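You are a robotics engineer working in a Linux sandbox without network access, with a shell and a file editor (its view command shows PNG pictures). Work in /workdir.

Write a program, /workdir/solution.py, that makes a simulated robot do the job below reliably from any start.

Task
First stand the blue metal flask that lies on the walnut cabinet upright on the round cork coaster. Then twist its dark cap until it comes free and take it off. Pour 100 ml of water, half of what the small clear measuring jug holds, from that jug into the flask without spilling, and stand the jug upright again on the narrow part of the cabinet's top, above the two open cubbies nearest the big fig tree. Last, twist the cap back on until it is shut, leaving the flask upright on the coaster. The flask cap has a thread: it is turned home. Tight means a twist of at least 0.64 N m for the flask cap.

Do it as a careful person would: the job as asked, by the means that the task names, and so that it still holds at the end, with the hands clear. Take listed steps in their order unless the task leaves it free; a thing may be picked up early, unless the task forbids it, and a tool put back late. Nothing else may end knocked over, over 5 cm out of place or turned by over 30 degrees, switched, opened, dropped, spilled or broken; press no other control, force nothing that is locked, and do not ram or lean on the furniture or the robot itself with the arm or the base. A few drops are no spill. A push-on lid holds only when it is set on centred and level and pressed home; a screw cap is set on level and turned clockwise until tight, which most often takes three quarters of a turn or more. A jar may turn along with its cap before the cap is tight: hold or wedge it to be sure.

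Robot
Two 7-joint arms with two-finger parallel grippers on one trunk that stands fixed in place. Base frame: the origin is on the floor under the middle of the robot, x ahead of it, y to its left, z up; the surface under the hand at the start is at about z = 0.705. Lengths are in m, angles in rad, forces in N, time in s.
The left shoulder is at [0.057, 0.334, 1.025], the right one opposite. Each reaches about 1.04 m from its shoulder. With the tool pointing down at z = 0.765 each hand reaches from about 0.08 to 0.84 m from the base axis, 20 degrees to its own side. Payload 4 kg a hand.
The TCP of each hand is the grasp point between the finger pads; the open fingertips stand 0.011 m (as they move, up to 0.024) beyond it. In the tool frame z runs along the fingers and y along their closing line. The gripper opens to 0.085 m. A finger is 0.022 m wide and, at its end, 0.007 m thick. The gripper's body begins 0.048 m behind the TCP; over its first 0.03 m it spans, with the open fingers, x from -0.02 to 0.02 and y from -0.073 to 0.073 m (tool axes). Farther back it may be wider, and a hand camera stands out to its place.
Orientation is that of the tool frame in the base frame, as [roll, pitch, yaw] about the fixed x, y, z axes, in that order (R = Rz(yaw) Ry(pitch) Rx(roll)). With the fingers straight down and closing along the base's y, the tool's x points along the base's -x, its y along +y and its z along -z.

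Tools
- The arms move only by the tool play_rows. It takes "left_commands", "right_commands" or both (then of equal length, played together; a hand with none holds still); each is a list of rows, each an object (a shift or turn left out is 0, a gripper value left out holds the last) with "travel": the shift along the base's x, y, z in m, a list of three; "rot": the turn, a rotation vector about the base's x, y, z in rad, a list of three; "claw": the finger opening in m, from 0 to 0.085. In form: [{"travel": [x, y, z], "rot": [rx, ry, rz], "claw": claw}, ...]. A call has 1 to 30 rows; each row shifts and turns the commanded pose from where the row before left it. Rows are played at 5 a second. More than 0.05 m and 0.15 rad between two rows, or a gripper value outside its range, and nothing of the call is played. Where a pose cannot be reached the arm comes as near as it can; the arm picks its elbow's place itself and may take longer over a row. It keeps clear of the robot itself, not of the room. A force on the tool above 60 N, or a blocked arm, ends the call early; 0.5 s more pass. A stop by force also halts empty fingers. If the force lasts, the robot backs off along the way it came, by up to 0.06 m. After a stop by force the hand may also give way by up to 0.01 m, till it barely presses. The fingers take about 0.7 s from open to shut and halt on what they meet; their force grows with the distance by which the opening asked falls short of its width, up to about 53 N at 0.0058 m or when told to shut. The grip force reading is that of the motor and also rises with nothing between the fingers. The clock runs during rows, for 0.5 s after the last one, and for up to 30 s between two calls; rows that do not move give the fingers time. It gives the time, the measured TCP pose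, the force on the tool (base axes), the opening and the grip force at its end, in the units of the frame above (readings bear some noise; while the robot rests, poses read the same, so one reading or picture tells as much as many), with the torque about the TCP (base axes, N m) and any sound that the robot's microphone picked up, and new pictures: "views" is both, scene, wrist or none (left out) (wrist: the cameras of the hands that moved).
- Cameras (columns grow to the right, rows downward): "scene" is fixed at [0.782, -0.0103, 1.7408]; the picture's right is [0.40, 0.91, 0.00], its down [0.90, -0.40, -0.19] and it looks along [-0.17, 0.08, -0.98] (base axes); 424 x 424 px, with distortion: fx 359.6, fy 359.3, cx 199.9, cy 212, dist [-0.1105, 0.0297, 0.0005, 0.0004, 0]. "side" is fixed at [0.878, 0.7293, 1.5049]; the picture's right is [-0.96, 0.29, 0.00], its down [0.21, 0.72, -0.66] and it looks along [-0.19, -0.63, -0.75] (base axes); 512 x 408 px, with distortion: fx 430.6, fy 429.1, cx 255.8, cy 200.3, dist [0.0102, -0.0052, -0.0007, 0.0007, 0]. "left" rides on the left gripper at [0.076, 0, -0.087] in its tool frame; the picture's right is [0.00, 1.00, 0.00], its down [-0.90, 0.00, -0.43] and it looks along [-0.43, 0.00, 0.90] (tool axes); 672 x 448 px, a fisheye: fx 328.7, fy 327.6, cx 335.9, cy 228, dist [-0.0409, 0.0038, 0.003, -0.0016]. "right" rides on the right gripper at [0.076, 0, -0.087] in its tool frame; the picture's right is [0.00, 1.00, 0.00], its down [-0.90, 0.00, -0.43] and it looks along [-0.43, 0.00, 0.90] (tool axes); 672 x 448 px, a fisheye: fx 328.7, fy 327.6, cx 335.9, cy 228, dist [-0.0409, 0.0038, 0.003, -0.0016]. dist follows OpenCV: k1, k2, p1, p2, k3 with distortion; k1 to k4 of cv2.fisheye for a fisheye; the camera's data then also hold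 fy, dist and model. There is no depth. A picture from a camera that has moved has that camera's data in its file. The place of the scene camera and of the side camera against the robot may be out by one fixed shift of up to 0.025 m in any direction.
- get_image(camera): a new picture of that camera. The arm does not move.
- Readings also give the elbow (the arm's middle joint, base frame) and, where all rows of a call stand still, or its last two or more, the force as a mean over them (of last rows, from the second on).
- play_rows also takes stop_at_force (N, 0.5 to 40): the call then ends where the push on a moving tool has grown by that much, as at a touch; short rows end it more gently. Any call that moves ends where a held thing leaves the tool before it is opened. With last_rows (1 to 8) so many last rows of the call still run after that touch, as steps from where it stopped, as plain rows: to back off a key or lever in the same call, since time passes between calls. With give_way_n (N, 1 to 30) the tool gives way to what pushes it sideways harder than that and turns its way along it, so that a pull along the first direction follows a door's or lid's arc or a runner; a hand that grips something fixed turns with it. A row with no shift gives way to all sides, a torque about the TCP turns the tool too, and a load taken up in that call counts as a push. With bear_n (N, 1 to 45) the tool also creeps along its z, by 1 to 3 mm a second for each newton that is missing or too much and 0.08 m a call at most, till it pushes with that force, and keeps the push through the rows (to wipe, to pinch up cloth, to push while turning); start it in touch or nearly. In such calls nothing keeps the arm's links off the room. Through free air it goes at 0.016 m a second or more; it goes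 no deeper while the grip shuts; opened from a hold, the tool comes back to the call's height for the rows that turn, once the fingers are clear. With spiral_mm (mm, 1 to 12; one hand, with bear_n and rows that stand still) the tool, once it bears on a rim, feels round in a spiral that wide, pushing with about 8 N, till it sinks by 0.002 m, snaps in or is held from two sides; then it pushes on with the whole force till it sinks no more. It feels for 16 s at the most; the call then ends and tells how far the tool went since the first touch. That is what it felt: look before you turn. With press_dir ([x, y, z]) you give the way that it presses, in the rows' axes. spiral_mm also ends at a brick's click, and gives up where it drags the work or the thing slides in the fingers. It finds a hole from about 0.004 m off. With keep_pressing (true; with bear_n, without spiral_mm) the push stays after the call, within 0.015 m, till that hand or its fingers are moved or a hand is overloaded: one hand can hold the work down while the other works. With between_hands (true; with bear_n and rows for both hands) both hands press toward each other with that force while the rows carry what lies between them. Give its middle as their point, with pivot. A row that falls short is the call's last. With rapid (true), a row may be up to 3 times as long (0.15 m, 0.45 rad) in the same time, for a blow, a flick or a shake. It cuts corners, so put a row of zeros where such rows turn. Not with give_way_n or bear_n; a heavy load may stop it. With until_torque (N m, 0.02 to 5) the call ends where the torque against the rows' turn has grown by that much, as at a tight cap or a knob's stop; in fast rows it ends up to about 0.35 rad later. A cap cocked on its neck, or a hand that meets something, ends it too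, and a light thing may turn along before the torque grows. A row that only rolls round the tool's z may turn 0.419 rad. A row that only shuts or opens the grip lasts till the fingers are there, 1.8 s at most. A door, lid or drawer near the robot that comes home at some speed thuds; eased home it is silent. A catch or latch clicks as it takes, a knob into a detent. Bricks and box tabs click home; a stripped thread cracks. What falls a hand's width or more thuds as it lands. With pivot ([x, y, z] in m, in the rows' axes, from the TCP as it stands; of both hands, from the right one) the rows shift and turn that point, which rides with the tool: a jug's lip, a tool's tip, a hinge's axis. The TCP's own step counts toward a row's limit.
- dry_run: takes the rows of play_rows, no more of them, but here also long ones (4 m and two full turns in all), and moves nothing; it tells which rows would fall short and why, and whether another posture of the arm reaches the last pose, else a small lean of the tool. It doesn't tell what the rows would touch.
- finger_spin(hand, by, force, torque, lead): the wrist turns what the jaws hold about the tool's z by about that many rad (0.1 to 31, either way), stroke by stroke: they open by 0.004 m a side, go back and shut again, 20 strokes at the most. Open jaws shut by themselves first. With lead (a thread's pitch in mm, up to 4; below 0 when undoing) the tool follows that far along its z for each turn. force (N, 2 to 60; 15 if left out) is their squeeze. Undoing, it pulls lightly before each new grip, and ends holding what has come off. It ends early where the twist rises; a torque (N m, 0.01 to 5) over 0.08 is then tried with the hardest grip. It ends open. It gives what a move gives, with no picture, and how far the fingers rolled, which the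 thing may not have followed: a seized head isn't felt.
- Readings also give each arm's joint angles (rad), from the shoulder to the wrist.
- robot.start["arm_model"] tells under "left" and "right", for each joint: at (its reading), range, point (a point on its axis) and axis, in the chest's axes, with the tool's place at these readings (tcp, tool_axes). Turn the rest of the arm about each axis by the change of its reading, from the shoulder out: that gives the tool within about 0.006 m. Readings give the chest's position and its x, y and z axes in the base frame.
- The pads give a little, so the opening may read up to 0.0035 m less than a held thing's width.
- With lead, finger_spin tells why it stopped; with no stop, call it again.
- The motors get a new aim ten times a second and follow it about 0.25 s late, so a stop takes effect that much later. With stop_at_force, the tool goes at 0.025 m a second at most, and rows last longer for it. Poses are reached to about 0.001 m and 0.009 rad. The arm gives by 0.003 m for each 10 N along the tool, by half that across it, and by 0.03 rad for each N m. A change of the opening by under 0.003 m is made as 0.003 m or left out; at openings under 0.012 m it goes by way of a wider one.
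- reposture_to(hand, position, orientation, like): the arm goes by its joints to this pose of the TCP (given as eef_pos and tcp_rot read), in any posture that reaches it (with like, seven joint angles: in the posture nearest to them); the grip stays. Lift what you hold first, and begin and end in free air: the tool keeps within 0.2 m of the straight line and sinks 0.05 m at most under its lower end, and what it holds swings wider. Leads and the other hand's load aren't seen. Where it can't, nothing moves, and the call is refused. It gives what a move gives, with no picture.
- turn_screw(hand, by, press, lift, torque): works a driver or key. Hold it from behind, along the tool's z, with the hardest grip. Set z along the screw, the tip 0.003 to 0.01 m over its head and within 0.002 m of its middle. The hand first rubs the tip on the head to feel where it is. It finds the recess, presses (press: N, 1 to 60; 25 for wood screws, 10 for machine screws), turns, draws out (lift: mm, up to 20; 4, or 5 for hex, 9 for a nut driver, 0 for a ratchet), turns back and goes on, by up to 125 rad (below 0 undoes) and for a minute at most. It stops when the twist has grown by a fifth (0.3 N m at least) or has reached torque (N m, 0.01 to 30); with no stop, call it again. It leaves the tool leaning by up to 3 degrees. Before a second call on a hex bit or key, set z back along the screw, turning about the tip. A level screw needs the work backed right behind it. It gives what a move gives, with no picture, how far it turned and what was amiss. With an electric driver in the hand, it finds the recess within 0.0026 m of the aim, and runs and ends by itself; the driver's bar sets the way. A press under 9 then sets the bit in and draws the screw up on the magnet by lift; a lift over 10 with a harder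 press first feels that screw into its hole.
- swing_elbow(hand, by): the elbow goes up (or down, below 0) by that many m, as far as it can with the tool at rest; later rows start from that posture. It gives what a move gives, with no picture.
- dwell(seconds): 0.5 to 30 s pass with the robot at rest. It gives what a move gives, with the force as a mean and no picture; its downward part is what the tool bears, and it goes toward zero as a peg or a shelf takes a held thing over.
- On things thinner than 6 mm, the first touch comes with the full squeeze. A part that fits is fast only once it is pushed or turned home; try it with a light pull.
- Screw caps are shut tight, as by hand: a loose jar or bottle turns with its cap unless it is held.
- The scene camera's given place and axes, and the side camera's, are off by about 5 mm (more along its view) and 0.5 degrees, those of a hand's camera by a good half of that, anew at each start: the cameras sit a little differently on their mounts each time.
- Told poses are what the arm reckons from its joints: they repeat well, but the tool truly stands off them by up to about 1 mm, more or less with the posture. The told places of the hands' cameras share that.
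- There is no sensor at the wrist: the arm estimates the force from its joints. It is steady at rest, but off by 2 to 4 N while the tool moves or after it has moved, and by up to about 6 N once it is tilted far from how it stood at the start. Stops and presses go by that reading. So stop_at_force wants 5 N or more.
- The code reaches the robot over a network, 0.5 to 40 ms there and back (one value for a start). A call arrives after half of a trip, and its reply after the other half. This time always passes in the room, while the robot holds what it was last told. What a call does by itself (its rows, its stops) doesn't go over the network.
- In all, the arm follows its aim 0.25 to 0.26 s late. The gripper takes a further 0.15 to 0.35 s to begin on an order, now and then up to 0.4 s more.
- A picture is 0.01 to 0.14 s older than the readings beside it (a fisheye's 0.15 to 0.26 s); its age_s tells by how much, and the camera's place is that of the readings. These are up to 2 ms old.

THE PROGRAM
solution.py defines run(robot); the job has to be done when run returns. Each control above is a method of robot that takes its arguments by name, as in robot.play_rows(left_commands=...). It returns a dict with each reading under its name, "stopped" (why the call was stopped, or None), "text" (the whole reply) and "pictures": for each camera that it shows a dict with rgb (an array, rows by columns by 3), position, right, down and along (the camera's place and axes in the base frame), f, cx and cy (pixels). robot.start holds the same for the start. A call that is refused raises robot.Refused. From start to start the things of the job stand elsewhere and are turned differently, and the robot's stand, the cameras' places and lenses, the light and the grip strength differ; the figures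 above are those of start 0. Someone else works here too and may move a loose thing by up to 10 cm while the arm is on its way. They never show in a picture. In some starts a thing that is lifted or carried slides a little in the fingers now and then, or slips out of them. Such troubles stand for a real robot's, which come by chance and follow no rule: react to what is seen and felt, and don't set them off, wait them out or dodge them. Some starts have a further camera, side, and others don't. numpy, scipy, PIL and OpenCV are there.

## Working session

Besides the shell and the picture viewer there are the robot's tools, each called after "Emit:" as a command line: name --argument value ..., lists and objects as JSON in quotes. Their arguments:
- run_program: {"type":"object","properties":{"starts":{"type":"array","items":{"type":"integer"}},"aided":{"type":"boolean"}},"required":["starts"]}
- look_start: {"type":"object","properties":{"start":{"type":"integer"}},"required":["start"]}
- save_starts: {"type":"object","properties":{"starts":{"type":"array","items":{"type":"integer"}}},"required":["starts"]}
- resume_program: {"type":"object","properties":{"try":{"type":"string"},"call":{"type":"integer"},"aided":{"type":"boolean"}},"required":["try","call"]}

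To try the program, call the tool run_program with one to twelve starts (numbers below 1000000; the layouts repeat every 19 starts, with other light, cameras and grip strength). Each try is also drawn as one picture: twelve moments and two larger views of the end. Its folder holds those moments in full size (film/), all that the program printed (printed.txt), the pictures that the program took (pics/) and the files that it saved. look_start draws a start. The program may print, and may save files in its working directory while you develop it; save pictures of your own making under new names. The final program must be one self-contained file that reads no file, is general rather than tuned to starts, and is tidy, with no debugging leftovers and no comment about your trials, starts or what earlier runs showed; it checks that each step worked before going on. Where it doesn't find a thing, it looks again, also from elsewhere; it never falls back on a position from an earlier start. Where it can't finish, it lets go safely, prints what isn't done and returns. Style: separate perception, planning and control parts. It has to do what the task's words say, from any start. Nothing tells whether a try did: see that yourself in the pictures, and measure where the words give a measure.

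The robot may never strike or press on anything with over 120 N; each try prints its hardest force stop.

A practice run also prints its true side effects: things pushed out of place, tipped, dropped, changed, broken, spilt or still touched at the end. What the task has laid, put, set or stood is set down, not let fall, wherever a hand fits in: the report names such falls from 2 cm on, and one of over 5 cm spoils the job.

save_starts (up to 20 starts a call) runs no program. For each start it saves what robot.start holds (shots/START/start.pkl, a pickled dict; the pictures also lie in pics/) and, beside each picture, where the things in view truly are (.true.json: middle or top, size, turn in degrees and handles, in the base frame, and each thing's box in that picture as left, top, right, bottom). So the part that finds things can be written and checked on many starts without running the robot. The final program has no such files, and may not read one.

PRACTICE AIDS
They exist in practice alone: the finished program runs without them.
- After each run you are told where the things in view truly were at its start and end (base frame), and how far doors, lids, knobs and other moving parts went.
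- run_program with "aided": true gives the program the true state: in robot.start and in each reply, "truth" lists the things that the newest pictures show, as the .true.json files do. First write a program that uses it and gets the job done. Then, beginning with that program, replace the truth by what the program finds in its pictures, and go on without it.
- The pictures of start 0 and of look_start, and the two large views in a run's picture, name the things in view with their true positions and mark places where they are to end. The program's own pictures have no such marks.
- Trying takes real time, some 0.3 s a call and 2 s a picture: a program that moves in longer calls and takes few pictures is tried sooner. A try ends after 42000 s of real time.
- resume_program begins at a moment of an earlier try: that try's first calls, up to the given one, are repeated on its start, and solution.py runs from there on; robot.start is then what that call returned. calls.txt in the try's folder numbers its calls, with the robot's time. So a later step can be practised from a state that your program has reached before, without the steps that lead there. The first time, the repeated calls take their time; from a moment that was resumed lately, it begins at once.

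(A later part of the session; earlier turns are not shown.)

```bash
cd /workdir && cat src/35_moves.py src/40_control.py
```

```text
# ----------------------------------------------------------------------------------------------
# Planning: grips, and the routes for each part of the job
# ----------------------------------------------------------------------------------------------

class Grip:
    """How a hand takes a thing: the tool's pose in the thing's frame, the opening before, and the width held."""

    def __init__(self, thing, tool, opening, width, cost=0.0, from_above=False):
        self.thing, self.tool, self.opening, self.width = thing, tool, opening, width
        self.cost, self.from_above = cost, from_above

    @property
    def load(self):
        return moved_balls(inverse(self.tool), SHAPES[self.thing])

    def before(self, T):
        return shifted(T, 0.07 * UP) if self.from_above else backed(T, 0.10)

    def slid_to(self, tool):
        return Grip(self.thing, tool, self.opening, self.width, self.cost, self.from_above)


def spread(step, limit):
    """Angles about zero, the smallest first."""
    return rad(sorted(range(-limit, limit + 1, step), key=abs))


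def round_grips(thing, height, pitches):
    return [Grip(thing, pose(height * UP, facing(0, rad(pitch))), FULL_OPEN, 2 * FLASK_R, 0.1 * rank)
            for rank, pitch in enumerate(pitches)]


def handle_grip(yaw, pitch, height, opening, width, cost):
    return Grip("jug", backed(pose((HANDLE_X, 0, height), facing(rad(yaw), rad(pitch))), 0.006), opening, width, cost)


def rim_grip(angle, side, pitch):
    on_wall = pose((jug_radius(0.128), 0, 0.134), turn(y=rad(5)) @ facing(side * np.pi / 2, rad(pitch)))
    return Grip("jug", pose(R=turn(z=rad(angle))) @ on_wall, 0.04, 0.007, 0.3 + (60 - pitch) / 50, from_above=True)


STAND_GRIPS = round_grips("flask", 0.14, (20, 30, 10, 40, 0))
HOLD_GRIPS = round_grips("flask", 0.06, (12, 22, 32))
CAP_GRIPS = round_grips("cap", CAP_H - 0.016, (35, 45, 30, 60))
POUR_GRIPS = [handle_grip(yaw, pitch, 0.085, 0.032, 0.010, 0.1 * rank)
              for rank, pitch in enumerate((20, 10, 30)) for yaw in (-90, 90)]
JUG_GRIPS = ([handle_grip(0, pitch, 0.10, 0.05, 0.021, 0.0) for pitch in (30, 15, 50)] + POUR_GRIPS
             + [rim_grip(sign * angle, side, pitch) for pitch in (60, 50, 75) for angle in range(50, 151, 20)
                for sign in (1, -1) for side in (1, -1)])

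POUR_READY, POUR_STEEPEST = rad(55), rad(82)


def cap_seat(flask):
    return flask @ pose((FLASK_H - CAP_H) * UP)


def pouring_pose(flask, azimuth, tilt):
    """The jug at this tilt: its lip closes in on the mouth, and stays over it once water can run."""
    tilts = (0, rad(40), POUR_READY)
    short, above = np.interp(tilt, tilts, (0.075, 0.035, 0.008)), np.interp(tilt, tilts, (0.045, 0.035, 0.020))
    R = turn(z=azimuth) @ turn(y=tilt)
    return pose(flask[:3, 3] + (MOUTH_H + above) * UP - short * level(azimuth) - R @ JUG_LIP, R)


class Planner:
    """Routes for one arm in a given world, past the given bodies of the other arm."""

    def __init__(self, chain, world, bodies=None):
        self.chain, self.world, self.bodies = chain, world, bodies

    def room(self, **changes):
        return Room(self.world.but(**changes), self.bodies)

    def heading(self, point):
        return bearing(point - self.chain.shoulder)

    def feasible(self, *legs):
        return Route(legs).rate(self.chain)

    def reach(self, grip, place):
        T = place @ grip.tool
        return Leg([grip.before(T), T], self.room(**{grip.thing: place}), grip.opening,
                   hand_room=self.room(**{grip.thing: None}))

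    def leave(self, grip, place):
        return self.reach(grip, place).reversed()

    def carry(self, grip, places, aloft=False):
        """A thing that stands right at the wall may be lifted along it."""
        room, load_room, cabinet = self.room(**{grip.thing: None}), self.room(**{grip.thing: None}), self.world.cabinet
        from_top = places[0][2, 3] < TOP_Z + 0.04 and len(places) > 1
        if from_top:
            shape = moved_balls(places[0], SHAPES[grip.thing])
            load_room.wall = max(room.wall, ((shape[:, :3] - cabinet.origin) @ cabinet.back + shape[:, 3]).max() + 0.013)
        return Leg([P @ grip.tool for P in places], room, grip.width, grip.load, None, load_room, aloft, from_top)

    def upright_ways(self, A, B):
        """Places of a thing on its way from A to B: straight, by a detour toward the arm, or over everything."""
        low = max(A[2, 3], B[2, 3], TOP_Z + 0.05)
        off_wall = -0.01 * self.world.cabinet.back * (A[2, 3] < TOP_Z + 0.02)
        a, b = shifted(at_height(A, low), off_wall), at_height(B, low)
        middle = between(a, b, [0.5])[0]
        yield 0.0, [A, a, b, B]
        for detour in (0.10, 0.20):
            yield detour, [A, a, shifted(middle, -detour * level(self.heading(middle[:3, 3]))), b, B]
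        yield 0.4, [A, a, at_height(a, TOP_Z + 0.28), at_height(B, TOP_Z + 0.28), B]

    def turned_places(self, grip, foot, step, limit):
        """Upright places at this foot, by how far they turn the hand from the arm's own heading."""
        for offset in spread(step, limit):
            yield abs(offset), standing(foot, self.heading(foot) + offset - bearing(grip.tool[:3, 2]))

    def looks(self, target, distance, dips, outward, opening, load):
        """Poses whose camera looks at the target from this distance, about this steeply."""
        rolls = (0, np.pi) if load is None else (0,)
        for offset, (rank, dip), roll in itertools.product(spread(20, 40), enumerate(rad(dips)), rolls):
            R = facing(self.heading(target) + self.chain.inward * outward + offset, dip - np.cos(roll) * CAMERA_DIP, roll)
            T = pose(target - R @ (CAMERA_AT + distance * CAMERA_ALONG), R)
            yield Route([Leg([T], self.room(), opening, load)], (0.3 + 2 * outward) * abs(offset) + 0.2 * rank)

    def stand_ups(self, grip, start):
        """Legs that take the held flask from wherever it is onto the coaster, and the hand away from it."""
        T = start @ grip.tool
        for (turned, goal), height, long_way in itertools.product(
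                self.turned_places(grip, self.world.coaster, 15, 45), (0.25, 0.33), (False, True)):
            swing = sweep(at_height(T, TOP_Z + height), at_height(goal @ grip.tool, TOP_Z + height), long_way)
            places = [key @ inverse(grip.tool) for key in swing]
            yield Route([self.carry(grip, [start, places[0]]), self.carry(grip, places, aloft=True),
                         self.carry(grip, [places[-1], goal]), self.leave(grip, goal)],
                        grip.cost + 0.3 * turned, grip=grip, goal=goal)

    def flask_moves(self):
        """Take the flask, lying or standing, and stand it on the coaster."""
        flask = self.world.flask
        lying = lean(flask) > rad(45)
        for grip in STAND_GRIPS:
            for place in [flask] if lying else [P for _, P in self.turned_places(grip, flask[:3, 3], 20, 40)]:
                take = self.reach(grip, place)
                if self.feasible(take):
                    for route in best_routes(self.chain, (r.after(take) for r in self.stand_ups(grip, place)), enough=3):
                        yield route

    def holds(self, station=None):
        """Take the standing flask low on its body; with a station, also carry it there."""
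        for grip in HOLD_GRIPS:
            for turned, place in self.turned_places(grip, self.world.flask[:3, 3], 15, 60):
                take = self.reach(grip, place)
                if station is None:
                    yield Route([take], grip.cost + 0.2 * turned, grip=grip, place=place, goal=place)
                elif self.feasible(take):
                    yield from (r.after(take, place=place) for r in self.puts(grip, place, [station], False))

    def twists(self, grips):
        """Strokes about the flask's axis from one turn of the hand to another, and the cap's way off its seat."""
        flask, bare = self.world.flask, self.room(flask=None)
        opened = self.room(capped=False)
        heading = self.heading(flask[:3, 3])
        for width, grip, middle in itertools.product(rad([90, 70, 50, 35, 25]), grips, spread(10, 60)):
            yaws = heading + middle + width * np.linspace(-0.5, 0.5, 5)
            keys = [cap_seat(standing(flask[:3, 3], yaw)) @ grip.tool for yaw in yaws]
            lifted = [shifted(key, 0.05 * UP) for key in keys[::-1]]
            away = shifted(lifted[-1], -0.10 * level(yaws[0]))
            yield Route([Leg([grip.before(keys[0])] + keys, self.room(), FULL_OPEN, hand_room=bare),
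                         Leg([keys[-1], lifted[0]], opened, grip.width, grip.load, bare, bare),
                         Leg([*lifted, away], opened, grip.width, grip.load)],
                        grip.cost + (np.pi / 2 - width) + 0.2 * abs(middle), 0.25, grip=grip, yaws=(yaws[0], yaws[-1]))

    def cap_takes(self, grips):
        """Take the cap from where it stands on the top."""
        for grip in grips:
            for turned, place in self.turned_places(grip, self.world.cap[:3, 3], 20, 60):
                yield Route([self.reach(grip, place), self.carry(grip, [place, shifted(place, 0.1 * UP)])],
                            grip.cost + 0.2 * turned, grip=grip)

    def cap_puts(self, grip):
        """Stand the held cap on the top, handy for this arm and out of the way."""
        handy = self.chain.shoulder + 0.66 * level(self.heading(self.world.coaster) - self.chain.inward * rad(25))
        spots = [spot for spot in self.free_spots("cap", 0.06) if np.linalg.norm(spot - self.world.coaster) > 0.2]
        for spot in sorted(spots, key=lambda spot: np.linalg.norm((spot - handy)[:2])):
            for turned, goal in self.turned_places(grip, spot, 30, 30):
                yield Route([self.carry(grip, [shifted(goal, 0.1 * UP), goal]), self.leave(grip, goal)],
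                            0.2 * turned, grip=grip, goal=goal)

    def tilt(self, grip, azimuth):
        places = [pouring_pose(self.world.flask, azimuth, tilt) for tilt in (0, rad(40), POUR_READY, POUR_STEEPEST)]
        return Leg([P @ grip.tool for P in places], self.room(jug=None), grip.width, grip.load,
                   load_room=self.room(jug=None, flask=None))

    def tilts(self, grip, start):
        """Bring the held jug to the flask and tip it."""
        for turned, place in self.turned_places(grip, self.world.flask[:3, 3], 12, 72):
            azimuth = bearing(place[:3, 0])
            tilt = self.tilt(grip, azimuth)
            if self.feasible(tilt):
                for detour, way in self.upright_ways(start, pouring_pose(self.world.flask, azimuth, 0)):
                    yield Route([self.carry(grip, way), tilt], grip.cost + detour + 0.1 * turned,
                                grip=grip, azimuth=azimuth)

    def pours(self):
        """Take the jug where it stands and pour from it."""
        for grip in POUR_GRIPS:
            take = self.reach(grip, self.world.jug)
            if self.feasible(take):
                yield from best_routes(self.chain, (r.after(take) for r in self.tilts(grip, self.world.jug)), enough=4)

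    def puts(self, grip, start, goals, leave=True):
        """Stand the held thing on one of these goals: whole poses, or spots where any turn will do."""
        for rank, spot in enumerate(goals):
            for turned, goal in [(0.0, spot)] if spot.ndim == 2 else self.turned_places(grip, spot, 15, 60):
                end = self.leave(grip, goal)
                if self.feasible(self.carry(grip, [goal]), end):
                    for detour, way in self.upright_ways(start, goal):
                        yield Route([self.carry(grip, way)] + [end] * leave,
                                    grip.cost + detour + 0.2 * turned + 0.03 * rank, grip=grip, goal=goal)

    def free_spots(self, thing, margin, narrow_only=False):
        """Spots on the top where this thing would stand well clear of all else."""
        spots = self.world.cabinet.spots(margin, narrow_only)
        radius = JUG_RIM_R if thing == "jug" else FLASK_R
        gaps = self.room(**{thing: None}).clearance((spots + 0.03 * UP)[:, None], radius, False)
        return spots[(gaps > 0.04) & (np.linalg.norm(spots - self.world.coaster, axis=1) > COASTER_R + radius + 0.05)]

    def stagings(self, pourer):
        """Move the jug to a place and a turn from which the pourer can take it by the handle and pour."""
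        jug = self.world.jug
        takes = best_routes(self.chain, (Route([self.reach(g, jug)], g.cost, grip=g) for g in JUG_GRIPS), enough=12)
        handy = pourer.chain.shoulder + 0.68 * level(pourer.heading(self.world.coaster) - pourer.chain.inward * rad(22))
        spots = sorted(self.free_spots("jug", 0.085), key=lambda spot: np.linalg.norm((spot - handy)[:2]))
        for foot, side in itertools.product(spots[:40:4], POUR_GRIPS[:2]):
            for turned, goal in pourer.turned_places(side, foot, 25, 75):
                moves = (Route([take.legs[0], self.carry(take.grip, way), self.leave(take.grip, goal)],
                               take.cost + detour + 0.2 * turned, grip=take.grip, goal=goal)
                         for take in takes[:6] if self.feasible(self.leave(take.grip, goal))
                         for detour, way in self.upright_ways(jug, goal))
                for move in best_routes(self.chain, moves, enough=3)[:1]:
                    pour = next(Planner(pourer.chain, pourer.world.but(jug=goal), pourer.bodies).pours(), None)
                    if pour:
                        move.score += pour.score
                        yield move

    def outlets(self, q, T, opening, load):
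        """Straight ways from a pose into freer air: where each ends, and the posture there."""
        yield T, q
        for back, up in ((0.03, 0.12), (0.12, 0.08), (0.10, 0.22)):
            end = shifted(T, up * UP - back * level(self.heading(T[:3, 3])))
            way = Route([Leg([T, end], self.room(), opening, load, escape=True)])
            if way.rate(self.chain, q):
                yield end, way.postures[-1]

    def transit(self, q, T, route, opening, load):
        """A way from the posture q and pose T to the route's start: poses, then postures (or none), then poses."""
        room = self.room()
        pairs = list(itertools.product(self.outlets(q, T, opening, load), self.outlets(route.postures[0], route.start, opening, load)))
        pairs.sort(key=lambda pair: gap(T, pair[0][0])[0] + gap(route.start, pair[1][0])[0])
        for long_way, ((A, _), (B, _)) in itertools.product((False, True), pairs):
            keys = [T, *sweep(A, B, long_way), route.start]
            whole = Route([Leg(keys, room, opening, load, escape=True), *route.legs], route.cost)
            if whole.rate(self.chain, q) and whole.score > route.score - 0.7:
                return keys, None, None
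        for lift, ((A, a), (B, b)) in itertools.product((0.0, 0.3), pairs):
            raised = lift * np.eye(7)[1]
            stops = [a, a - raised, b - raised, b] if lift else [a, b]
            tools, joints, _ = self.chain.forward(np.concatenate([np.linspace(*ends, 25) for ends in zip(stops, stops[1:])]))
            leg, arm_gaps = Leg([], room, opening, load), room.arm_clearance(joints)
            needed = np.clip(min(leg.tool_clearance(tools[[0, -1]]), *arm_gaps[[0, -1]]) - 0.008, 0.02, 0.045)
            if min(leg.tool_clearance(tools), arm_gaps.min()) > needed:
                return [T, A], stops, [B, route.start]
        return None
# ----------------------------------------------------------------------------------------------
# Control: moving the arms and checking that they got there
# ----------------------------------------------------------------------------------------------

class Trouble(Exception):
    """A step did not work."""


class Lost(Trouble):
    """The held thing is no longer in the hand."""


# Paces: the largest shift (m) and turn (rad) of one row.
FREE, LOADED, LEVEL, NEAR, CREEP = (0.045, 0.14), (0.03, 0.12), (0.02, 0.08), (0.012, 0.06), (0.003, 0.03)


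def paced(keys, pace):
    """Poses for rows through the keys, easing in and out of each bend."""
    poses, run = [], [keys[0]]
    for A, B, C in zip(keys, keys[1:], [*keys[2:], None]):
        run.append(B)
        if C is None or np.linalg.norm(B[:3, 3] - A[:3, 3] - (C[:3, 3] - B[:3, 3])) > 0.005:
            ends = np.cumsum([0] + [max(np.divide(gap(*pair), pace)) + 1e-9 for pair in zip(run, run[1:])])
            if ends[-1] > 0.02:
                weights = np.minimum(1, 0.4 * (1 + np.arange(int(np.ceil(ends[-1] + 1.6)))))
                weights = np.minimum(weights, weights[::-1])
                for s in np.cumsum(weights) / weights.sum() * ends[-1]:
                    i = min(np.searchsorted(ends, s), len(ends) - 1) - 1
                    poses.extend(between(run[i], run[i + 1], [(s - ends[i]) / (ends[i + 1] - ends[i])]))
            run = [B]
    return poses


class Arm:
    """One arm: its readings, the pose it was last told, and what it holds."""

    def __init__(self, robot, hand, arms):
        self.robot, self.hand, self.arms = robot, hand, arms
        self.chain = Chain(robot.start, hand)
        self.read(robot.start)
        self.aim, self.grip = self.pose, None

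    def read(self, reply):
        def reading(name):
            return np.array(reply[f"{self.hand}_{name}"], float)
        self.pose = pose(reading("eef_pos"), Rotation.from_euler("xyz", reading("tcp_rot")).as_matrix())
        self.q, self.force, self.moment = reading("joint angles"), reading("force"), reading("moment")
        self.opening = float(reading("opening"))

    def call(self, control, **arguments):
        reply = getattr(self.robot, control)(**arguments)
        for arm in self.arms.values():
            arm.read(reply)
        return reply["stopped"]

    @property
    def load(self):
        return self.grip and self.grip.load

    @property
    def held(self):
        """Pose of the held thing."""
        return self.pose @ inverse(self.grip.tool)

    @property
    def busy(self):
        """Whether the hand holds something that it cannot simply take aside."""
        return self.grip is not None and self.grip.thing != "cap"

    def holds(self, grip):
        return 0.6 * grip.width - 0.002 < self.opening < grip.width + 0.007

    def play(self, poses, **options):
        """One row to each pose; tells why the robot stopped, if it did."""
        for k in range(0, len(poses), 30):
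            part = [self.aim, *poses[k:k + 30]]
            rows = [{"travel": (B[:3, 3] - A[:3, 3]).tolist(), "rot": rotation_between(A, B).tolist()}
                    for A, B in zip(part, part[1:])]
            stopped = self.call("play_rows", **{self.hand + "_commands": rows}, **options)
            self.aim = self.pose if stopped else part[-1]
            if self.grip and not self.holds(self.grip):
                thing, self.grip = self.grip.thing, None
                raise Lost(f"the {thing} slipped out of the {self.hand} hand")
            if stopped:
                return stopped
        return None

    def move(self, keys, pace):
        """Goes through the keys and makes sure of the last."""
        stopped = self.play(paced([self.aim, *keys], pace))
        distance, angle = gap(self.pose, keys[-1])
        if not stopped and (distance > 0.004 or angle > 0.04) and distance < 0.04:
            self.aim = self.pose
            stopped = self.play(paced([self.aim, keys[-1]], NEAR))
            distance, angle = gap(self.pose, keys[-1])
        if stopped or distance > 0.008 or angle > 0.06:
            self.aim = self.pose
            raise Trouble(f"the {self.hand} hand did not get where it should: {stopped or 'out of reach'}")

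    def reposture(self, stops, goal):
        """Goes by the joints through these postures, in pieces short enough to keep to the checked path."""
        postures = [q for a, b in zip(stops, stops[1:])
                    for q in np.linspace(a, b, 2 + int(np.abs(b - a).max() / 1.6))[1:]]
        for q, T in zip(postures, [*self.chain.forward(np.array(postures))[0][:-1], goal]):
            try:
                stopped = self.call("reposture_to", hand=self.hand, position=T[:3, 3].tolist(), like=q.tolist(),
                                    orientation=Rotation.from_matrix(T[:3, :3]).as_euler("xyz").tolist())
            except self.robot.Refused as refusal:
                stopped = str(refusal)
            self.aim = self.pose if stopped else T
            if stopped:
                raise Trouble(f"the {self.hand} arm could not change its posture: {stopped}")

    def claw(self, opening):
        if abs(opening - self.opening) > 0.002:
            self.call("play_rows", **{self.hand + "_commands": [{"claw": opening}]})

    def close(self, grip):
        """Shuts the fingers; True if they hold something of the right width."""
        self.claw(0.0)
        self.grip = grip if self.holds(grip) else None
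        return self.grip is not None

    def release(self):
        grip, self.grip = self.grip, None
        self.claw(grip.opening)

    def wait(self, seconds):
        self.call("dwell", seconds=seconds)

    def strokes(self, foot, grip, yaws, rise, pace):
        """Rows that turn the hand about an upright axis from one yaw to another, rising on the way."""
        count = max(2, int(np.ceil(abs(yaws[1] - yaws[0]) / pace)))
        return [cap_seat(standing(foot + f * rise * UP, yaws[0] + f * (yaws[1] - yaws[0]))) @ grip.tool
                for f in np.arange(1, count + 1) / count]
```

```bash
cd /workdir && cat src/50_job.py
```

```text
# ----------------------------------------------------------------------------------------------
# The job
# ----------------------------------------------------------------------------------------------

POUR_ML = 100.0
LEAD = 0.004 / (2 * np.pi)
TIGHT_NM = 1.1


def best(routes, count=6):
    return max(itertools.islice(routes, count), key=lambda route: route.score, default=None)


class Job:
    def __init__(self, robot):
        self.robot, self.arms = robot, {}
        self.arms.update({hand: Arm(robot, hand, self.arms) for hand in HANDS})
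        self.eyes = Eyes(robot, self.arms)
        self.world = self.worker = self.twister = None
        self.undone = ["stand the flask on the coaster", "take off its cap", "pour 100 ml into it",
                       "stand the jug on the narrow top", "shut the flask"]

    def run(self):
        self.survey()
        self.share_out()
        for step in (self.stand_flask, self.open_flask, self.pour, self.put_jug_away, self.shut_flask):
            self.attempt(step)
            self.undone.pop(0)

    def attempt(self, step, tries=3):
        for left in reversed(range(tries)):
            try:
                return step()
            except Trouble as trouble:
                print(f"{step.__name__}: {trouble}")
                if not left:
                    raise

    # Moving about and looking

    def partner(self, arm):
        return self.arms[other(arm.hand)]

    def planner(self, arm, past_partner=False):
        """Plans leave out the other arm, which makes way, unless it is at work or they are to go past it."""
        partner = self.partner(arm)
        if not past_partner and not partner.busy:
            return Planner(arm.chain, self.world)
        carried = partner.load if partner.grip and partner.grip.thing != "flask" else None
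        return Planner(arm.chain, self.world, arm_bodies(partner.chain, partner.q, partner.opening, carried))

    def make_way(self, arm, route):
        """Sends the other arm aside if this arm's route comes near it."""
        partner = self.partner(arm)
        if partner.busy:
            return
        swept = arm_bodies(arm.chain, route.postures[::3], FULL_OPEN, route.legs[-1].load)
        own = arm_bodies(partner.chain, partner.q, partner.opening, partner.load)
        if (np.linalg.norm(own[:, None, :3] - swept[:, :3], axis=2) - own[:, 3:] - swept[:, 3]).min() < 0.06:
            self.stand_by(partner, swept)

    def travel(self, arm, routes, make_way=True):
        """Goes to the start of the first of these routes to which there is a way."""
        for route in routes:
            if make_way:
                self.make_way(arm, route)
            way = self.planner(arm, True).transit(arm.q, arm.aim, route, arm.opening, arm.load)
            if way:
                (out, postures, back), pace = way, LOADED if arm.grip else FREE
                arm.move(out, pace)
                if postures:
                    arm.reposture(postures, back[0])
                    arm.move(back, pace)
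                return route
        raise Trouble(f"the {arm.hand} hand finds no way")

    def look_at(self, arm, target, distances, dips, outward=0.0, keep_off=None):
        planner = self.planner(arm, True)
        if keep_off is not None:
            planner.bodies = np.concatenate([planner.bodies, keep_off + [0, 0, 0, 0.05]])
        looks = itertools.chain(*(planner.looks(target, d, dips, outward, arm.opening, arm.load) for d in distances))
        self.travel(arm, best_routes(arm.chain, looks, near=arm.q, enough=10), False)

    def stand_by(self, arm, keep_off=None):
        """Takes a hand out of the way, to where its camera sees the coaster and what stands on it."""
        reach = np.linalg.norm(self.world.coaster[:2] - arm.chain.shoulder[:2])
        distances = max(0.5, reach - 0.5) + np.array([0, 0.12, 0.25, 0.4])
        self.look_at(arm, self.world.coaster, distances, (48, 38, 58, 28), rad(45), keep_off)

    def refresh(self, thing, *arms):
        """Finds a thing anew: with these hands' cameras, else with all cameras, else from other places."""
        cameras = [arm.hand for arm in arms]
        found = self.eyes.locate(thing, self.world, cameras) if cameras else None
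        free = [arm for arm in self.arms.values() if not arm.grip]
        for arm, left in [(None, 0), *itertools.product(free, (-0.2, 0.1, -0.45))]:
            if found is not None:
                break
            if arm:
                try:
                    self.look_at(arm, self.world.cabinet.point(0, left), (0.45, 0.6), (60, 45))
                except Trouble:
                    continue
            found = self.eyes.locate(thing, self.world, self.eyes.cameras)
        if found is None:
            raise Trouble(f"the {thing} is not to be seen")
        setattr(self.world, thing, found)
        return found

    def take(self, arm, thing, plan):
        """Goes to a thing, looks again whether it is still there, and grips it; plan() offers the routes."""
        for _ in range(5):
            routes = plan()
            if not routes:
                raise Trouble(f"the {arm.hand} hand cannot reach the {thing}")
            route = self.travel(arm, routes)
            arm.claw(route.grip.opening)
            before = getattr(self.world, thing)
            now = self.refresh(thing, arm)
            distance, angle = gap(before, now)
            if distance > 0.015 or angle > rad(10):
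                continue
            T = now @ inverse(before) @ route.legs[0].keys[-1]
            arm.move([route.grip.before(T), T], NEAR)
            if arm.close(route.grip):
                setattr(self.world, thing, None)
                return route
            arm.claw(route.grip.opening)
            arm.move([route.grip.before(T)], NEAR)
        raise Trouble(f"the {thing} could not be gripped")

    def onward(self, arm, routes, what):
        """The best of these routes from the posture that the arm is in."""
        route = best(best_routes(arm.chain, routes, arm.q))
        if route is None:
            raise Trouble(f"there is no way to {what}")
        self.make_way(arm, route)
        return route

    def track(self, arm):
        """Measures how the held thing sits in the fingers."""
        seen = self.eyes.track(arm.grip.thing, self.world, arm)
        if seen is not None:
            arm.grip = arm.grip.slid_to(inverse(seen) @ arm.pose)
        return seen is not None

    def set_down(self, arm, goal, release=True):
        """Lowers the held thing, which hangs over its goal, until the top bears it."""
        self.track(arm)
        T = goal @ arm.grip.tool
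        arm.move([shifted(T, 0.03 * UP), shifted(T, 0.008 * UP)], NEAR)
        arm.play(paced([arm.aim, shifted(T, -0.001 * UP)], CREEP))
        setattr(self.world, arm.grip.thing, goal if arm.grip.thing == "jug" else standing(goal[:3, 3]))
        if release:
            self.let_go(arm)

    def let_go(self, arm):
        grip = arm.grip
        arm.release()
        arm.move([grip.before(arm.aim)], NEAR)

    def carry_to(self, arm, route, release=True):
        """Follows a route whose first leg carries the held thing upright to its goal."""
        arm.move(route.legs[0].keys[1:-1], LEVEL)
        self.set_down(arm, route.goal, release)

    # Survey, and who does what

    def survey(self):
        self.world = World(self.eyes.cabinet())
        for thing in ("coaster", "flask", "jug"):
            found = self.eyes.locate(thing, self.world, None)
            setattr(self.world, thing, found)
        for thing in ("coaster", "flask", "jug"):
            if getattr(self.world, thing) is None:
                self.refresh(thing)
        jug = self.world.jug[:3, 3]
        arm = min(self.arms.values(), key=lambda a: np.linalg.norm(a.chain.shoulder - jug))
        self.look_at(arm, jug + 0.08 * UP, (0.30, 0.38), (65, 55, 45))
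        self.refresh("jug", arm)

    def twist_plans(self, world, worker, grips=CAP_GRIPS, elsewhere=True):
        """Ways for one hand to hold the flask, on the coaster if possible, each with the other hand's strokes."""
        holding, chain = Planner(worker.chain, world), self.partner(worker).chain
        stations = [None]
        if elsewhere:
            spots = holding.free_spots("flask", 0.07)
            spans = [np.linalg.norm((spots - c.shoulder)[:, :2], axis=1) for c in (worker.chain, chain)]
            stations += list(spots[np.argsort(np.maximum(*np.abs(np.array(spans) - 0.7)))[:8]])
        for station in stations:
            plans = []
            for hold in best_routes(worker.chain, holding.holds(station), near=worker.q, enough=5):
                bodies = arm_bodies(worker.chain, hold.postures[-1], hold.grip.width)
                twist = best(best_routes(chain, Planner(chain, world.but(flask=hold.goal), bodies).twists(grips), enough=4))
                if twist:
                    hold.score, hold.twist = hold.score + twist.score, twist
                    plans.append(hold)
            if plans:
                return sorted(plans, key=lambda hold: -hold.score)
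        return []

    def share_out(self):
        """Picks the worker, who holds the flask and pours, and clears the jug away first if that is needed."""
        stood = self.world.but(flask=standing(self.world.coaster))
        middle = self.world.coaster + self.world.jug[:3, 3]
        arms = sorted(self.arms.values(), key=lambda arm: np.linalg.norm(arm.chain.shoulder - middle / 2))
        for elsewhere, worker in itertools.product((False, True), arms):
            self.worker, self.twister = worker, self.partner(worker)
            pourer = Planner(worker.chain, stood.but(capped=False))
            if self.twist_plans(stood, worker, elsewhere=elsewhere) and (best(pourer.pours(), 1) or best(pourer.stagings(pourer), 1)):
                return
            for arm in arms:
                for move in itertools.islice(Planner(arm.chain, self.world).stagings(pourer), 3):
                    if self.twist_plans(stood.but(jug=move.goal), worker, elsewhere=elsewhere):
                        return self.attempt(lambda: self.stage_jug(arm, pourer))
        raise Trouble("the things are out of reach")

    def stage_jug(self, arm, pourer):
        """Stands the jug where the worker can take it by the handle and pour."""
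        def plan():
            return sorted(itertools.islice(self.planner(arm).stagings(pourer), 3), key=lambda route: -route.score)
        if not arm.grip:
            goal = self.take(arm, "jug", plan).goal
        self.carry_to(arm, self.onward(arm, self.planner(arm).puts(arm.grip, arm.held, [goal]), "move the jug"))

    # The steps

    def on_coaster(self):
        flask = self.world.flask
        return lean(flask) < rad(5) and np.linalg.norm((flask[:3, 3] - self.world.coaster)[:2]) < 0.012

    def stand_flask(self):
        options = [(best(Planner(arm.chain, self.world).flask_moves()), arm) for arm in self.arms.values()]
        options = [(route.score + 0.5 * (arm is self.twister), arm) for route, arm in options if route]
        if not options:
            raise Trouble("the flask is out of reach")
        arm = max(options, key=lambda option: option[0])[1]
        self.stand_by(self.partner(arm))
        self.take(arm, "flask", lambda: sorted(itertools.islice(self.planner(arm).flask_moves(), 6), key=lambda r: -r.score))
        route = self.onward(arm, self.planner(arm).stand_ups(arm.grip, arm.held), "the coaster")
        arm.move([key for leg in route.legs[:2] for key in leg.keys[1:]], LOADED)
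        coaster = self.refresh("coaster", self.partner(arm))
        route = self.onward(arm, self.planner(arm).puts(arm.grip, arm.held, [coaster]), "the coaster")
        self.carry_to(arm, route)
        self.refresh("flask", arm)
        if not self.on_coaster():
            raise Trouble("the flask does not stand on the coaster")

    def hold_flask(self, grips):
        """The worker grips the flask, and takes it to where the twister can work if that is not the coaster."""
        worker = self.worker
        route = self.take(worker, "flask", lambda: self.twist_plans(self.world, worker, grips))
        if len(route.legs) > 1:
            onward = self.planner(worker).puts(worker.grip, worker.held, [route.goal], False)
            self.carry_to(worker, self.onward(worker, onward, "where both hands reach"), release=False)
        self.world.flask = standing(worker.held[:3, 3])

    def leave_flask(self):
        """The worker lets go of the flask on the coaster."""
        worker = self.worker
        if np.linalg.norm((self.world.flask[:3, 3] - self.world.coaster)[:2]) > 0.015:
            self.world.flask = None
            coaster = self.refresh("coaster", self.twister)
            self.carry_to(worker, self.onward(worker, self.planner(worker).puts(worker.grip, worker.held, [coaster]), "the coaster"))
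        else:
            self.let_go(worker)
        self.refresh("flask", worker)

    def twist_routes(self, grips):
        return best_routes(self.twister.chain, self.planner(self.twister).twists(grips), near=self.twister.q)

    def cap_is_loose(self):
        """Pulls the cap a little: the other hand feels whether the flask comes along."""
        twister, worker = self.twister, self.worker
        rest, height, force = twister.aim, worker.pose[2, 3], twister.force[2]
        twister.play(paced([rest, shifted(rest, 0.007 * UP)], CREEP))
        print("pull", worker.pose[2, 3] - height, twister.force[2] - force, twister.pose[2, 3] - twister.aim[2, 3])
        if worker.pose[2, 3] - height < 0.0008 and twister.force[2] - force > -5:
            return True
        twister.play(paced([twister.aim, rest], CREEP))
        return False

    def open_flask(self):
        twister = self.twister
        self.stand_by(twister)
        self.hold_flask(CAP_GRIPS)
        route = self.travel(twister, self.twist_routes(CAP_GRIPS))
        foot = self.refresh("flask", twister)[:3, 3]
        grip, (low, high), self.turned, tested = route.grip, route.yaws, 0.0, rad(90)
        twister.claw(FULL_OPEN)
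        T = cap_seat(standing(foot, low)) @ grip.tool
        twister.move([grip.before(T), T], NEAR)
        while True:
            if self.turned > 8 * np.pi or not twister.close(grip):
                raise Trouble("the cap does not come off")
            rise = LEAD * (high - low)
            twister.play(twister.strokes(foot, grip, (low, high), rise, 0.13))
            self.turned += high - low
            foot = foot + rise * UP
            if self.turned - tested > rad(65):
                tested = self.turned
                if self.cap_is_loose():
                    break
            twister.release()
            twister.play(twister.strokes(foot, grip, (high, low), 0.0, 0.14))
        print("turned", np.degrees(self.turned))
        self.world.capped = False
        twister.move([shifted(twister.aim, 0.045 * UP)], NEAR)
        twister.play(twister.strokes(foot + 0.05 * UP, grip, (high, low), 0.0, 0.14))
        twister.move([shifted(twister.aim, -0.10 * level(low))], LOADED)
        self.track(twister)
        self.leave_flask()
        route = self.travel(twister, best_routes(twister.chain, self.planner(twister).cap_puts(grip), near=twister.q))
        self.set_down(twister, route.goal)
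        self.refresh("cap", twister)
        self.stand_by(twister)

    def pour(self):
        worker = self.worker
        self.refresh("jug")
        for _ in range(2):
            if not best(self.planner(worker).pours(), 1):
                self.stage_jug(worker, self.planner(worker))
        def plan():
            return sorted(self.planner(worker).pours(), key=lambda route: -route.score)
        self.take(worker, "jug", plan)
        worker.move([shifted(worker.aim, 0.03 * UP - 0.005 * self.world.cabinet.back)], NEAR)
        self.track(worker)
        route = self.onward(worker, self.planner(worker).tilts(worker.grip, worker.held), "pour")
        swept = arm_bodies(worker.chain, route.postures[::3], FULL_OPEN, worker.load)
        mouth = apply(self.world.flask, MOUTH_H * UP)
        self.look_at(self.twister, mouth - 0.03 * level(route.azimuth), (0.28, 0.34, 0.42, 0.52), (50, 40, 60, 30), rad(35), swept)
        flask = self.refresh("flask", self.twister)
        worker.move(route.legs[0].keys[1:], LEVEL)
        self.track(worker)
        self.tip(flask, route.azimuth)

    def tip(self, flask, azimuth):
        worker = self.worker
        def keys(*tilts):
            return [pouring_pose(flask, azimuth, rad(tilt)) @ worker.grip.tool for tilt in tilts]
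        worker.move(keys(0, 20, 40, 50), LEVEL)
        self.track(worker)
        worker.move(keys(40, 20, 0), LEVEL)

    def put_jug_away(self):
        worker, cabinet = self.worker, self.world.cabinet
        planner = self.planner(worker)
        spots = sorted(planner.free_spots("jug", 0.085, True), key=lambda spot: np.linalg.norm(spot - cabinet.point(-0.02, 0.08)))
        routes = best_routes(worker.chain, planner.puts(worker.grip, worker.held, spots), worker.q, enough=20)
        def leaves_room(route):
            return self.twist_plans(self.world.but(jug=route.goal, capped=True, cap=None), worker, elsewhere=False)
        route = next(filter(leaves_room, routes[::3]), best(routes))
        if route is None:
            raise Trouble("there is no place for the jug")
        self.make_way(worker, route)
        self.carry_to(worker, route)
        self.refresh("jug", worker)

    def shut_flask(self):
        twister = self.twister
        self.refresh("cap")
        grips = [hold.twist.grip for hold in self.twist_plans(self.world.but(cap=None), self.worker)[:1]]
        self.take(twister, "cap", lambda: best_routes(twister.chain, self.planner(twister).cap_takes(grips), near=twister.q))
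        twister.move([shifted(twister.aim, 0.1 * UP)], LEVEL)
        self.track(twister)
        self.hold_flask(grips)
        route = self.travel(twister, [route.reversed() for route in self.twist_routes([twister.grip])])
        foot = self.refresh("flask", twister)[:3, 3]
        self.track(twister)
        grip, (low, high) = twister.grip, route.yaws
        foot = foot + LEAD * self.turned * UP
        T = cap_seat(standing(foot, high)) @ grip.tool
        twister.move([cap_seat(standing(foot + 0.04 * UP, low)) @ grip.tool], LEVEL)
        twister.play(twister.strokes(foot + 0.04 * UP, grip, (low, high), 0.0, 0.14))
        twister.move([shifted(T, 0.022 * UP)], NEAR)
        stopped = twister.play(paced([twister.aim, shifted(T, -0.002 * UP)], CREEP), stop_at_force=10)
        print("set on", stopped, twister.force, twister.pose[2, 3] - T[2, 3])
        self.world.capped = True
        turned = 0.0
        while True:
            drop = LEAD * (high - low)
            m0, w0 = twister.moment[2], self.worker.moment[2]
            stopped = twister.play(twister.strokes(foot - 0.001 * UP, grip, (high, low), -drop, 0.08), until_torque=TIGHT_NM)
            yaw = bearing(twister.pose[:3, 2])
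            turned += wrap(high - yaw)
            print("stroke", stopped, np.degrees(turned), twister.moment[2] - m0, self.worker.moment[2] - w0, twister.force)
            foot = foot - drop * UP * (turned < self.turned)
            twister.release()
            if stopped or turned > 6 * np.pi:
                break
            twister.play(twister.strokes(foot, grip, (low, high), 0.0, 0.14))
            if not twister.close(grip):
                raise Trouble("the cap is not on the flask")
        twister.play(twister.strokes(foot, grip, (yaw, low), 0.0, 0.14))
        twister.move([grip.before(twister.aim)], NEAR)
        self.stand_by(twister)
        self.leave_flask()
        self.stand_by(self.worker)


def run(robot):
    job = Job(robot)
    try:
        job.run()
    except Trouble as trouble:
        print(f"Stopped: {trouble}. Not done: {'; '.join(job.undone)}.")
```

```bash
cd /workdir && cat dev/aided.py dev/pl.py dev/t_start.py dev/t_cab.py dev/ed.py dev/torque.py
```

```text
# ---- development only: truth in place of perception, and a log of views ----
import pickle, time as _time
DEV_LOG=[]
class Spy:
    def __init__(s, robot):
        s.r=robot; s.start=robot.start; s.Refused=robot.Refused; s.truth={}; s.t=0; s.n=0; s.note(robot.start); s.prev={}; s.arms={}
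    def note(s, rep):
        if isinstance(rep.get('truth'),list):
            for t in rep['truth']: s.truth[t['name']]=t
        s.t=rep.get('time_s',s.t)
    def __getattr__(s, name):
        f=getattr(s.r,name)
        def call(**kw):
            rep=f(**kw); s.note(rep); s.n+=1
            if name!='get_image':
                h=kw.get('hand') or ('left' if 'left_commands' in kw else 'right')
                rows=kw.get(h+'_commands',[])
                ch=''
                for k,t in s.truth.items():
                    if 'centre' in t:
                        v=(tuple(t['centre']),t.get('yaw',0),t.get('tilt',0))
                        if s.prev.get(k)!=v: ch+=' %s%s y%.0f t%d'%(k.split()[-1],t['centre'],v[1],v[2])
                        s.prev[k]=v
                Tt=pose(rep[h+'_eef_pos'],Rotation.from_euler('xyz',rep[h+'_tcp_rot']).as_matrix()); a=s.arms.get(h)
                if a and a.grip and 'flask cap' in s.truth:
                    t=s.truth[dict(jug='measuring jug',cap='flask cap',flask='vacuum flask')[a.grip.thing]]
                    E=Tt@inverse(a.grip.tool); c=apply(E,dict(jug=(-0.0145,0,0.0725),cap=(0,0,0.0205),flask=(0,0,0.1015))[a.grip.thing])
                    ch=' HELD %s d%s dt%d'%(a.grip.thing,np.round(1000*(np.array(t['centre'])-c)@Tt[:3,:3]).astype(int).tolist(),t['tilt']-np.degrees(lean(E)))+(' dy%d'%np.degrees(wrap(rad(t['yaw'])-bearing(-E[:3,0]))) if a.grip.thing=='jug' else '')+' |'+ch
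                if a and rows: ch=' lag%s'%np.round(1000*(Tt[:3,3]-a.aim[:3,3]-sum(np.array(r.get('travel',[0,0,0.])) for r in rows))).astype(int).tolist()+ch
                print('  #%d t%.1f %s %s n%d %s o%.4f F%s M%s%s%s q%s |%s'%(s.n,s.t,name[:4],h[0],len(rows),rep[h+'_eef_pos'],rep[h+'_opening'],rep[h+'_force'],rep[h+'_moment'],' STOP '+str(rep['stopped']) if rep['stopped'] else '',''.join(' SOUND '+str(rep[k]) for k in rep if 'sound' in k),np.round(rep[h+'_joint angles'],2).tolist(),ch))
            return rep
        return call
def true_pose(T, thing, world=None):
    if thing=='coaster': return np.array([*T['coaster']['centre'][:2],TOP_Z+COASTER_H])
    if thing=='jug':
        t=T['measuring jug']; y=rad(t['yaw']+180); return standing(np.array([*t['centre'][:2],t['foot_top_z'][0] if t['foot_top_z'][0]>0.708 else TOP_Z])+0.0145*level(y),y)
    if thing=='cap' and 'flask cap' not in T: return None
    if thing=='cap': return standing([*T['flask cap']['centre'][:2],TOP_Z])
    F=T['vacuum flask']; c=np.array(F['centre'])
    if F['tilt']>45:
        a=level(rad(F['yaw']+90)); return pose(c-0.1015*a,np.column_stack([-UP,np.cross(a,-UP),a]))
    z=c[2]-0.1015
    return standing([c[0],c[1],TOP_Z+COASTER_H if abs(z-0.711)<0.0025 else TOP_Z if abs(z-TOP_Z)<0.0025 else z])
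class Eyes:
    def __init__(s, robot, arms): s.robot,s.arms=robot,arms; robot.arms=arms; s.cameras=list(robot.start['pictures']); s.log('start',None,robot.start['pictures'])
    def log(s, tag, guess, pics, hand=None):
        if not isinstance(pics,dict): pics={c:s.robot.get_image(camera=c)['pictures'].get(c) for c in pics}
        if not any(p is not None for p in pics.values()): return
        k=len(DEV_LOG); DEV_LOG.append(tag); print('  look',k,tag,list(pics))
        with open('look%03d.pkl'%k,'wb') as f:
            pickle.dump(dict(tag=tag,guess=guess,hand=hand,truth=dict(s.robot.truth),t=s.robot.t,pics={c:dict(p,rgb=cv2.imencode('.png',p['rgb'])[1]) for c,p in pics.items()},
                arms={h:dict(pose=a.pose,q=a.q,opening=a.opening,grip=a.grip and (a.grip.thing,a.grip.tool)) for h,a in s.arms.items()}),f)
    def cabinet(s):
        T=s.robot.truth; F=T['vacuum flask']; u=level(rad(F['yaw']-96)); o=np.array([*F['centre'][:2],TOP_Z])+0.047*u-0.0135*np.cross(UP,u)
        return Cabinet(o,u,[(*(o+0.01*u-0.6*np.cross(UP,u))[:2],0.11,0.76)])
    def locate(s, thing, world, cameras):
        if cameras: s.log('locate '+thing,getattr(world,thing),cameras)
        return true_pose(s.robot.truth,thing)
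    def track(s, thing, world, arm):
        s.log('track '+thing,arm.held,list(HANDS),arm.hand)
        return None
_run=run
def run(robot):
    t0=_time.time()
    try: _run(Spy(robot))
    finally: print('real %.0f s'%(_time.time()-t0))
"""loads the program's parts for offline work"""
import sys,glob,os; sys.path.insert(0,'/workdir/dev')
for f in sorted(glob.glob('/workdir/src/[0-9]*.py')): exec(compile(open(f).read(),f,'exec'))
from starts import tool,shots
from data import shot
from looks import load,all_looks
from sheet import sheet
import time,pickle
np.set_printoptions(precision=4,suppress=True,linewidth=220)
def told(p): return pose(p['position'],Rotation.from_matrix(np.array([p['right'],p['down'],p['along']]).T).as_matrix())
def unproject(v,uv):
    uv=np.asarray(uv,float); xy=(uv-v.centre)/v.focal; rd=np.linalg.norm(xy,axis=-1); th=rd.copy()
    for _ in range(15): th=rd/np.polyval([*v.dist[::-1],1],th**2)
    return np.concatenate([xy*(np.sin(th)/rd)[...,None],np.cos(th)[...,None]],-1)@v.place[:3,:3].T
def draw(view,shape,T,k=1,box=None,img=None,col=(255,255,0),ticks=False):
    o=Outline(view,shape,T[None]); 
    im=cv2.resize(np.clip(view.rgb,0,255).astype(np.uint8),None,fx=k,fy=k,interpolation=cv2.INTER_CUBIC) if img is None else img
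    r=np.tanh(o.responses(np.array([-.5,0,.5]),1.5)[0].max(-1))
    for p,n,s,q in zip(o.pixels[0],o.normals[0],o.shown[0],r):
        if not np.isfinite(p).all(): continue
        c=tuple(int(x) for x in np.rint((p+.5)*k-.5))
        cv2.circle(im,c,0 if k<2 else 1,(col if q>0.5 else (255,0,0)) if s else (0,0,255),-1)
        if ticks: cv2.line(im,c,tuple(int(x) for x in c+n*5),(255,0,255))
    if box:
        P=o.pixels[0]*k; c=(P.min(0)+P.max(0))/2; x0,y0=np.clip(c-np.array(box)/2,0,np.maximum(np.array(im.shape[1::-1])-box,0)).astype(int); im=im[y0:y0+box[1],x0:x0+box[0]]
    return im
MOUNT=pose(CAMERA_AT,np.column_stack([[0,1,0],np.cross(CAMERA_ALONG,[0,1,0]),CAMERA_ALONG]))
import functools
def mount_of(p):
    f=Fit([View(p,MOUNT)],lambda x:(finger_edges,nudged(np.eye(4),x,MOUNT)),[.002,.002,.0035]+[.004]*3)
    return inverse(f.pose)@MOUNT
@functools.cache
def mounts(run):
    d=load(run+'/look000.pkl'); return {h:mount_of(d['pics'][h]) for h in HANDS}
def hview(f,h,d=None):
    d=d or load(f); return View(d['pics'][h],d['arms'][h]['pose']@mounts(os.path.dirname(f))[h])
_src=open('/workdir/dev/aided.py').read(); exec(_src[_src.index('def true_pose'):_src.index('class Eyes')])
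def ortho(v,T,ex,ey,o,w,h,res,gain=2.2,step=0.01):
    a=np.arange(w[0],w[1],res); b=np.arange(h[1],h[0],-res)
    P=np.asarray(o,float)+a[None,:,None]*np.asarray(ex)+b[:,None,None]*np.asarray(ey)
    im=np.clip(v.colours(v.project(P@T[:3,:3].T+T[:3,3]))*gain,0,255).astype(np.uint8).copy()
    for x in np.arange(np.ceil(w[0]/step)*step,w[1],step):
        i=int(round((x-w[0])/res))
        if round(x*1000)%20==0: cv2.putText(im,'%d'%round(x*1000),(i-10,im.shape[0]-4),0,0.35,(255,255,0))
        for y in np.arange(np.ceil(h[0]/step)*step,h[1],step):
            j=int(round((h[1]-y)/res)); cv2.circle(im,(i,j),0,(255,255,0),-1)
            if x<w[0]+step: cv2.putText(im,'%d'%round(y*1000),(2,j+3),0,0.35,(255,255,0))
    return im
from t_cab import *
def err(th,found,T):
    if found is None: return None
    t=true_pose(T,th)
    if th=='coaster': return ((found-t)[:2]*1e3).round(1).tolist()
    m=(0,0,0.11) if th=='flask' else (0,0,0)
    a=wrap(bearing(found[:3,0])-bearing(t[:3,0])) if th=='jug' else np.arccos(np.clip(found[:3,2]@t[:3,2],-1,1))
    return ((apply(found,m)-apply(t,m))[:2]*1e3).round(1).tolist()+[round(np.degrees(a),1)]
if __name__=='__main__':
  cams=sys.argv[1].split(',')
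  for s in (list(map(int,sys.argv[2:])) or shots()):
    d,T,o,u,v=shot(s); e=eyes_of(d); W=World(e.cabinet()); out=''
    for th in('coaster','flask','jug'):
        t=time.time(); f=e.locate(th,W,cams); setattr(W,th,f); out+=' | %s %s %.2f n%d %.1fs'%(th[0],err(th,f,T),e.last.score if e.last else 0,e.last.count if e.last else 0,time.time()-t)
    print(s,out.replace('np.float64',''),flush=True)
from pl import *
class R0:
    def __init__(s,d): s.start=d
def eyes_of(d):
    r=R0(d); arms={}; arms.update({h:Arm(r,h,arms) for h in HANDS}); return Eyes(r,arms)
if __name__=='__main__':
  ims=[];X=[]
  for s in shots():
    d,T,o,u,v=shot(s); t=time.time(); e=eyes_of(d); t0=e.scene.copy(); c=e.cabinet()
    if c is None: print(s,'none'); continue
    sv=e.views(['scene'])[0]; C=true_pose(T,'coaster'); f=Fit([sv],lambda x:(coaster_edges,nudged(pose(C),x)),[.007,.007,1e-6,1e-6,1e-6,1e-6])
    F=true_pose(T,'flask'); g=Fit([sv],lambda x:(lambda e:flask_edges(e,True),nudged(F,x)),[1e-6,.007,.007,.03,1e-6,1e-6])
    X.append([(c.origin-o)@u*1e3,(c.origin-o)@v*1e3,np.degrees(wrap(bearing(c.back)-bearing(u))),*f.values[:2]*1e3,*g.values[1:3]*1e3])
    print(s,np.round(X[-1],1),'shift',((e.scene-t0)[:3,3]*1e3).round(),'%.1fs'%(time.time()-t),np.round((np.array(T['narrow walnut top']['top'])-o)@np.array([u,v]).T*1e3))
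    if s in(0,4,12): ims+=[(draw(w,cabinet_edges,c.frame,1),str(s)) for w in e.views(['scene',*HANDS])]
  print(np.mean(X,0),np.std(X,0)); sheet(ims,3,sc=0.9)
def sub(f,a,b,n=1):
    s=open('/workdir/'+f).read(); assert a in s,(f,a); open('/workdir/'+f,'w').write(s.replace(a,b) if n==0 else s.replace(a,b,n))
J,M,C,PL,G,V,PE,EY='src/50_job.py','src/35_moves.py','src/40_control.py','src/30_plan.py','src/10_geometry.py','src/20_views.py','src/22_shapes.py','src/25_eyes.py'
import sys,re,glob; sys.path.insert(0,'/workdir/dev')
from data import shot
for f in ('src/00_head','src/10_geometry','src/30_plan'): exec(open(f'/workdir/{f}.py').read())
d=shot(0)[0]; ch={h:Chain(d,h) for h in HANDS}
def tau(h,q):
    T,p,a=(x[0] for x in ch[h].forward(np.array([q])))
    S,E,W=p[1],p[3],p[5]; z=T[:3,2]; u=unit(E-S); f=unit(W-E)
    M=[(1.1636,S+0.0996*u),(1.1636,S+0.328*u),(0.93,E+0.0755*f),(0.678,E+0.272*f),(0.678,W+0.0455*z),(0.5,W+0.136*z),(1.1,W+0.23*z)]
    lev=lambda x,j: np.cross(x-p[j],-UP)@a[j]
    return [sum(9.81*m*lev(x,j) for m,x in M[k:]) for j,k in ((1,0),(2,1),(3,2),(4,3),(5,4))],[lev(T[:3,3],j) for j in (1,2,3,4,5)]
if __name__=='__main__':
  for f in sorted(glob.glob('/workdir/runs/01[23]*/printed.txt')):
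    L=open(f).read().splitlines()
    for i,l in enumerate(L):
        if l.startswith('pull'):
            w,df,lag=map(float,l.split()[1:]); m=L[i-1]; h='left' if ' play l' in m else 'right'
            q=eval(re.search(r' q(\[.*?\])',m)[1]); F=eval(re.search(r' F(\[.*?\])',m)[1]); t,lv=tau(h,q)
            print(f[14:25],h[0],'tg %.1f lever %.2f dF %.1f F %.1f tot %.1f / %.1f lag %.1f w %.1f'%(t[0],lv[0],df,F[2],t[0]-df*lv[0],t[0]-F[2]*lv[0],lag*1e3,w*1e3),np.round(t[1:],1))
```

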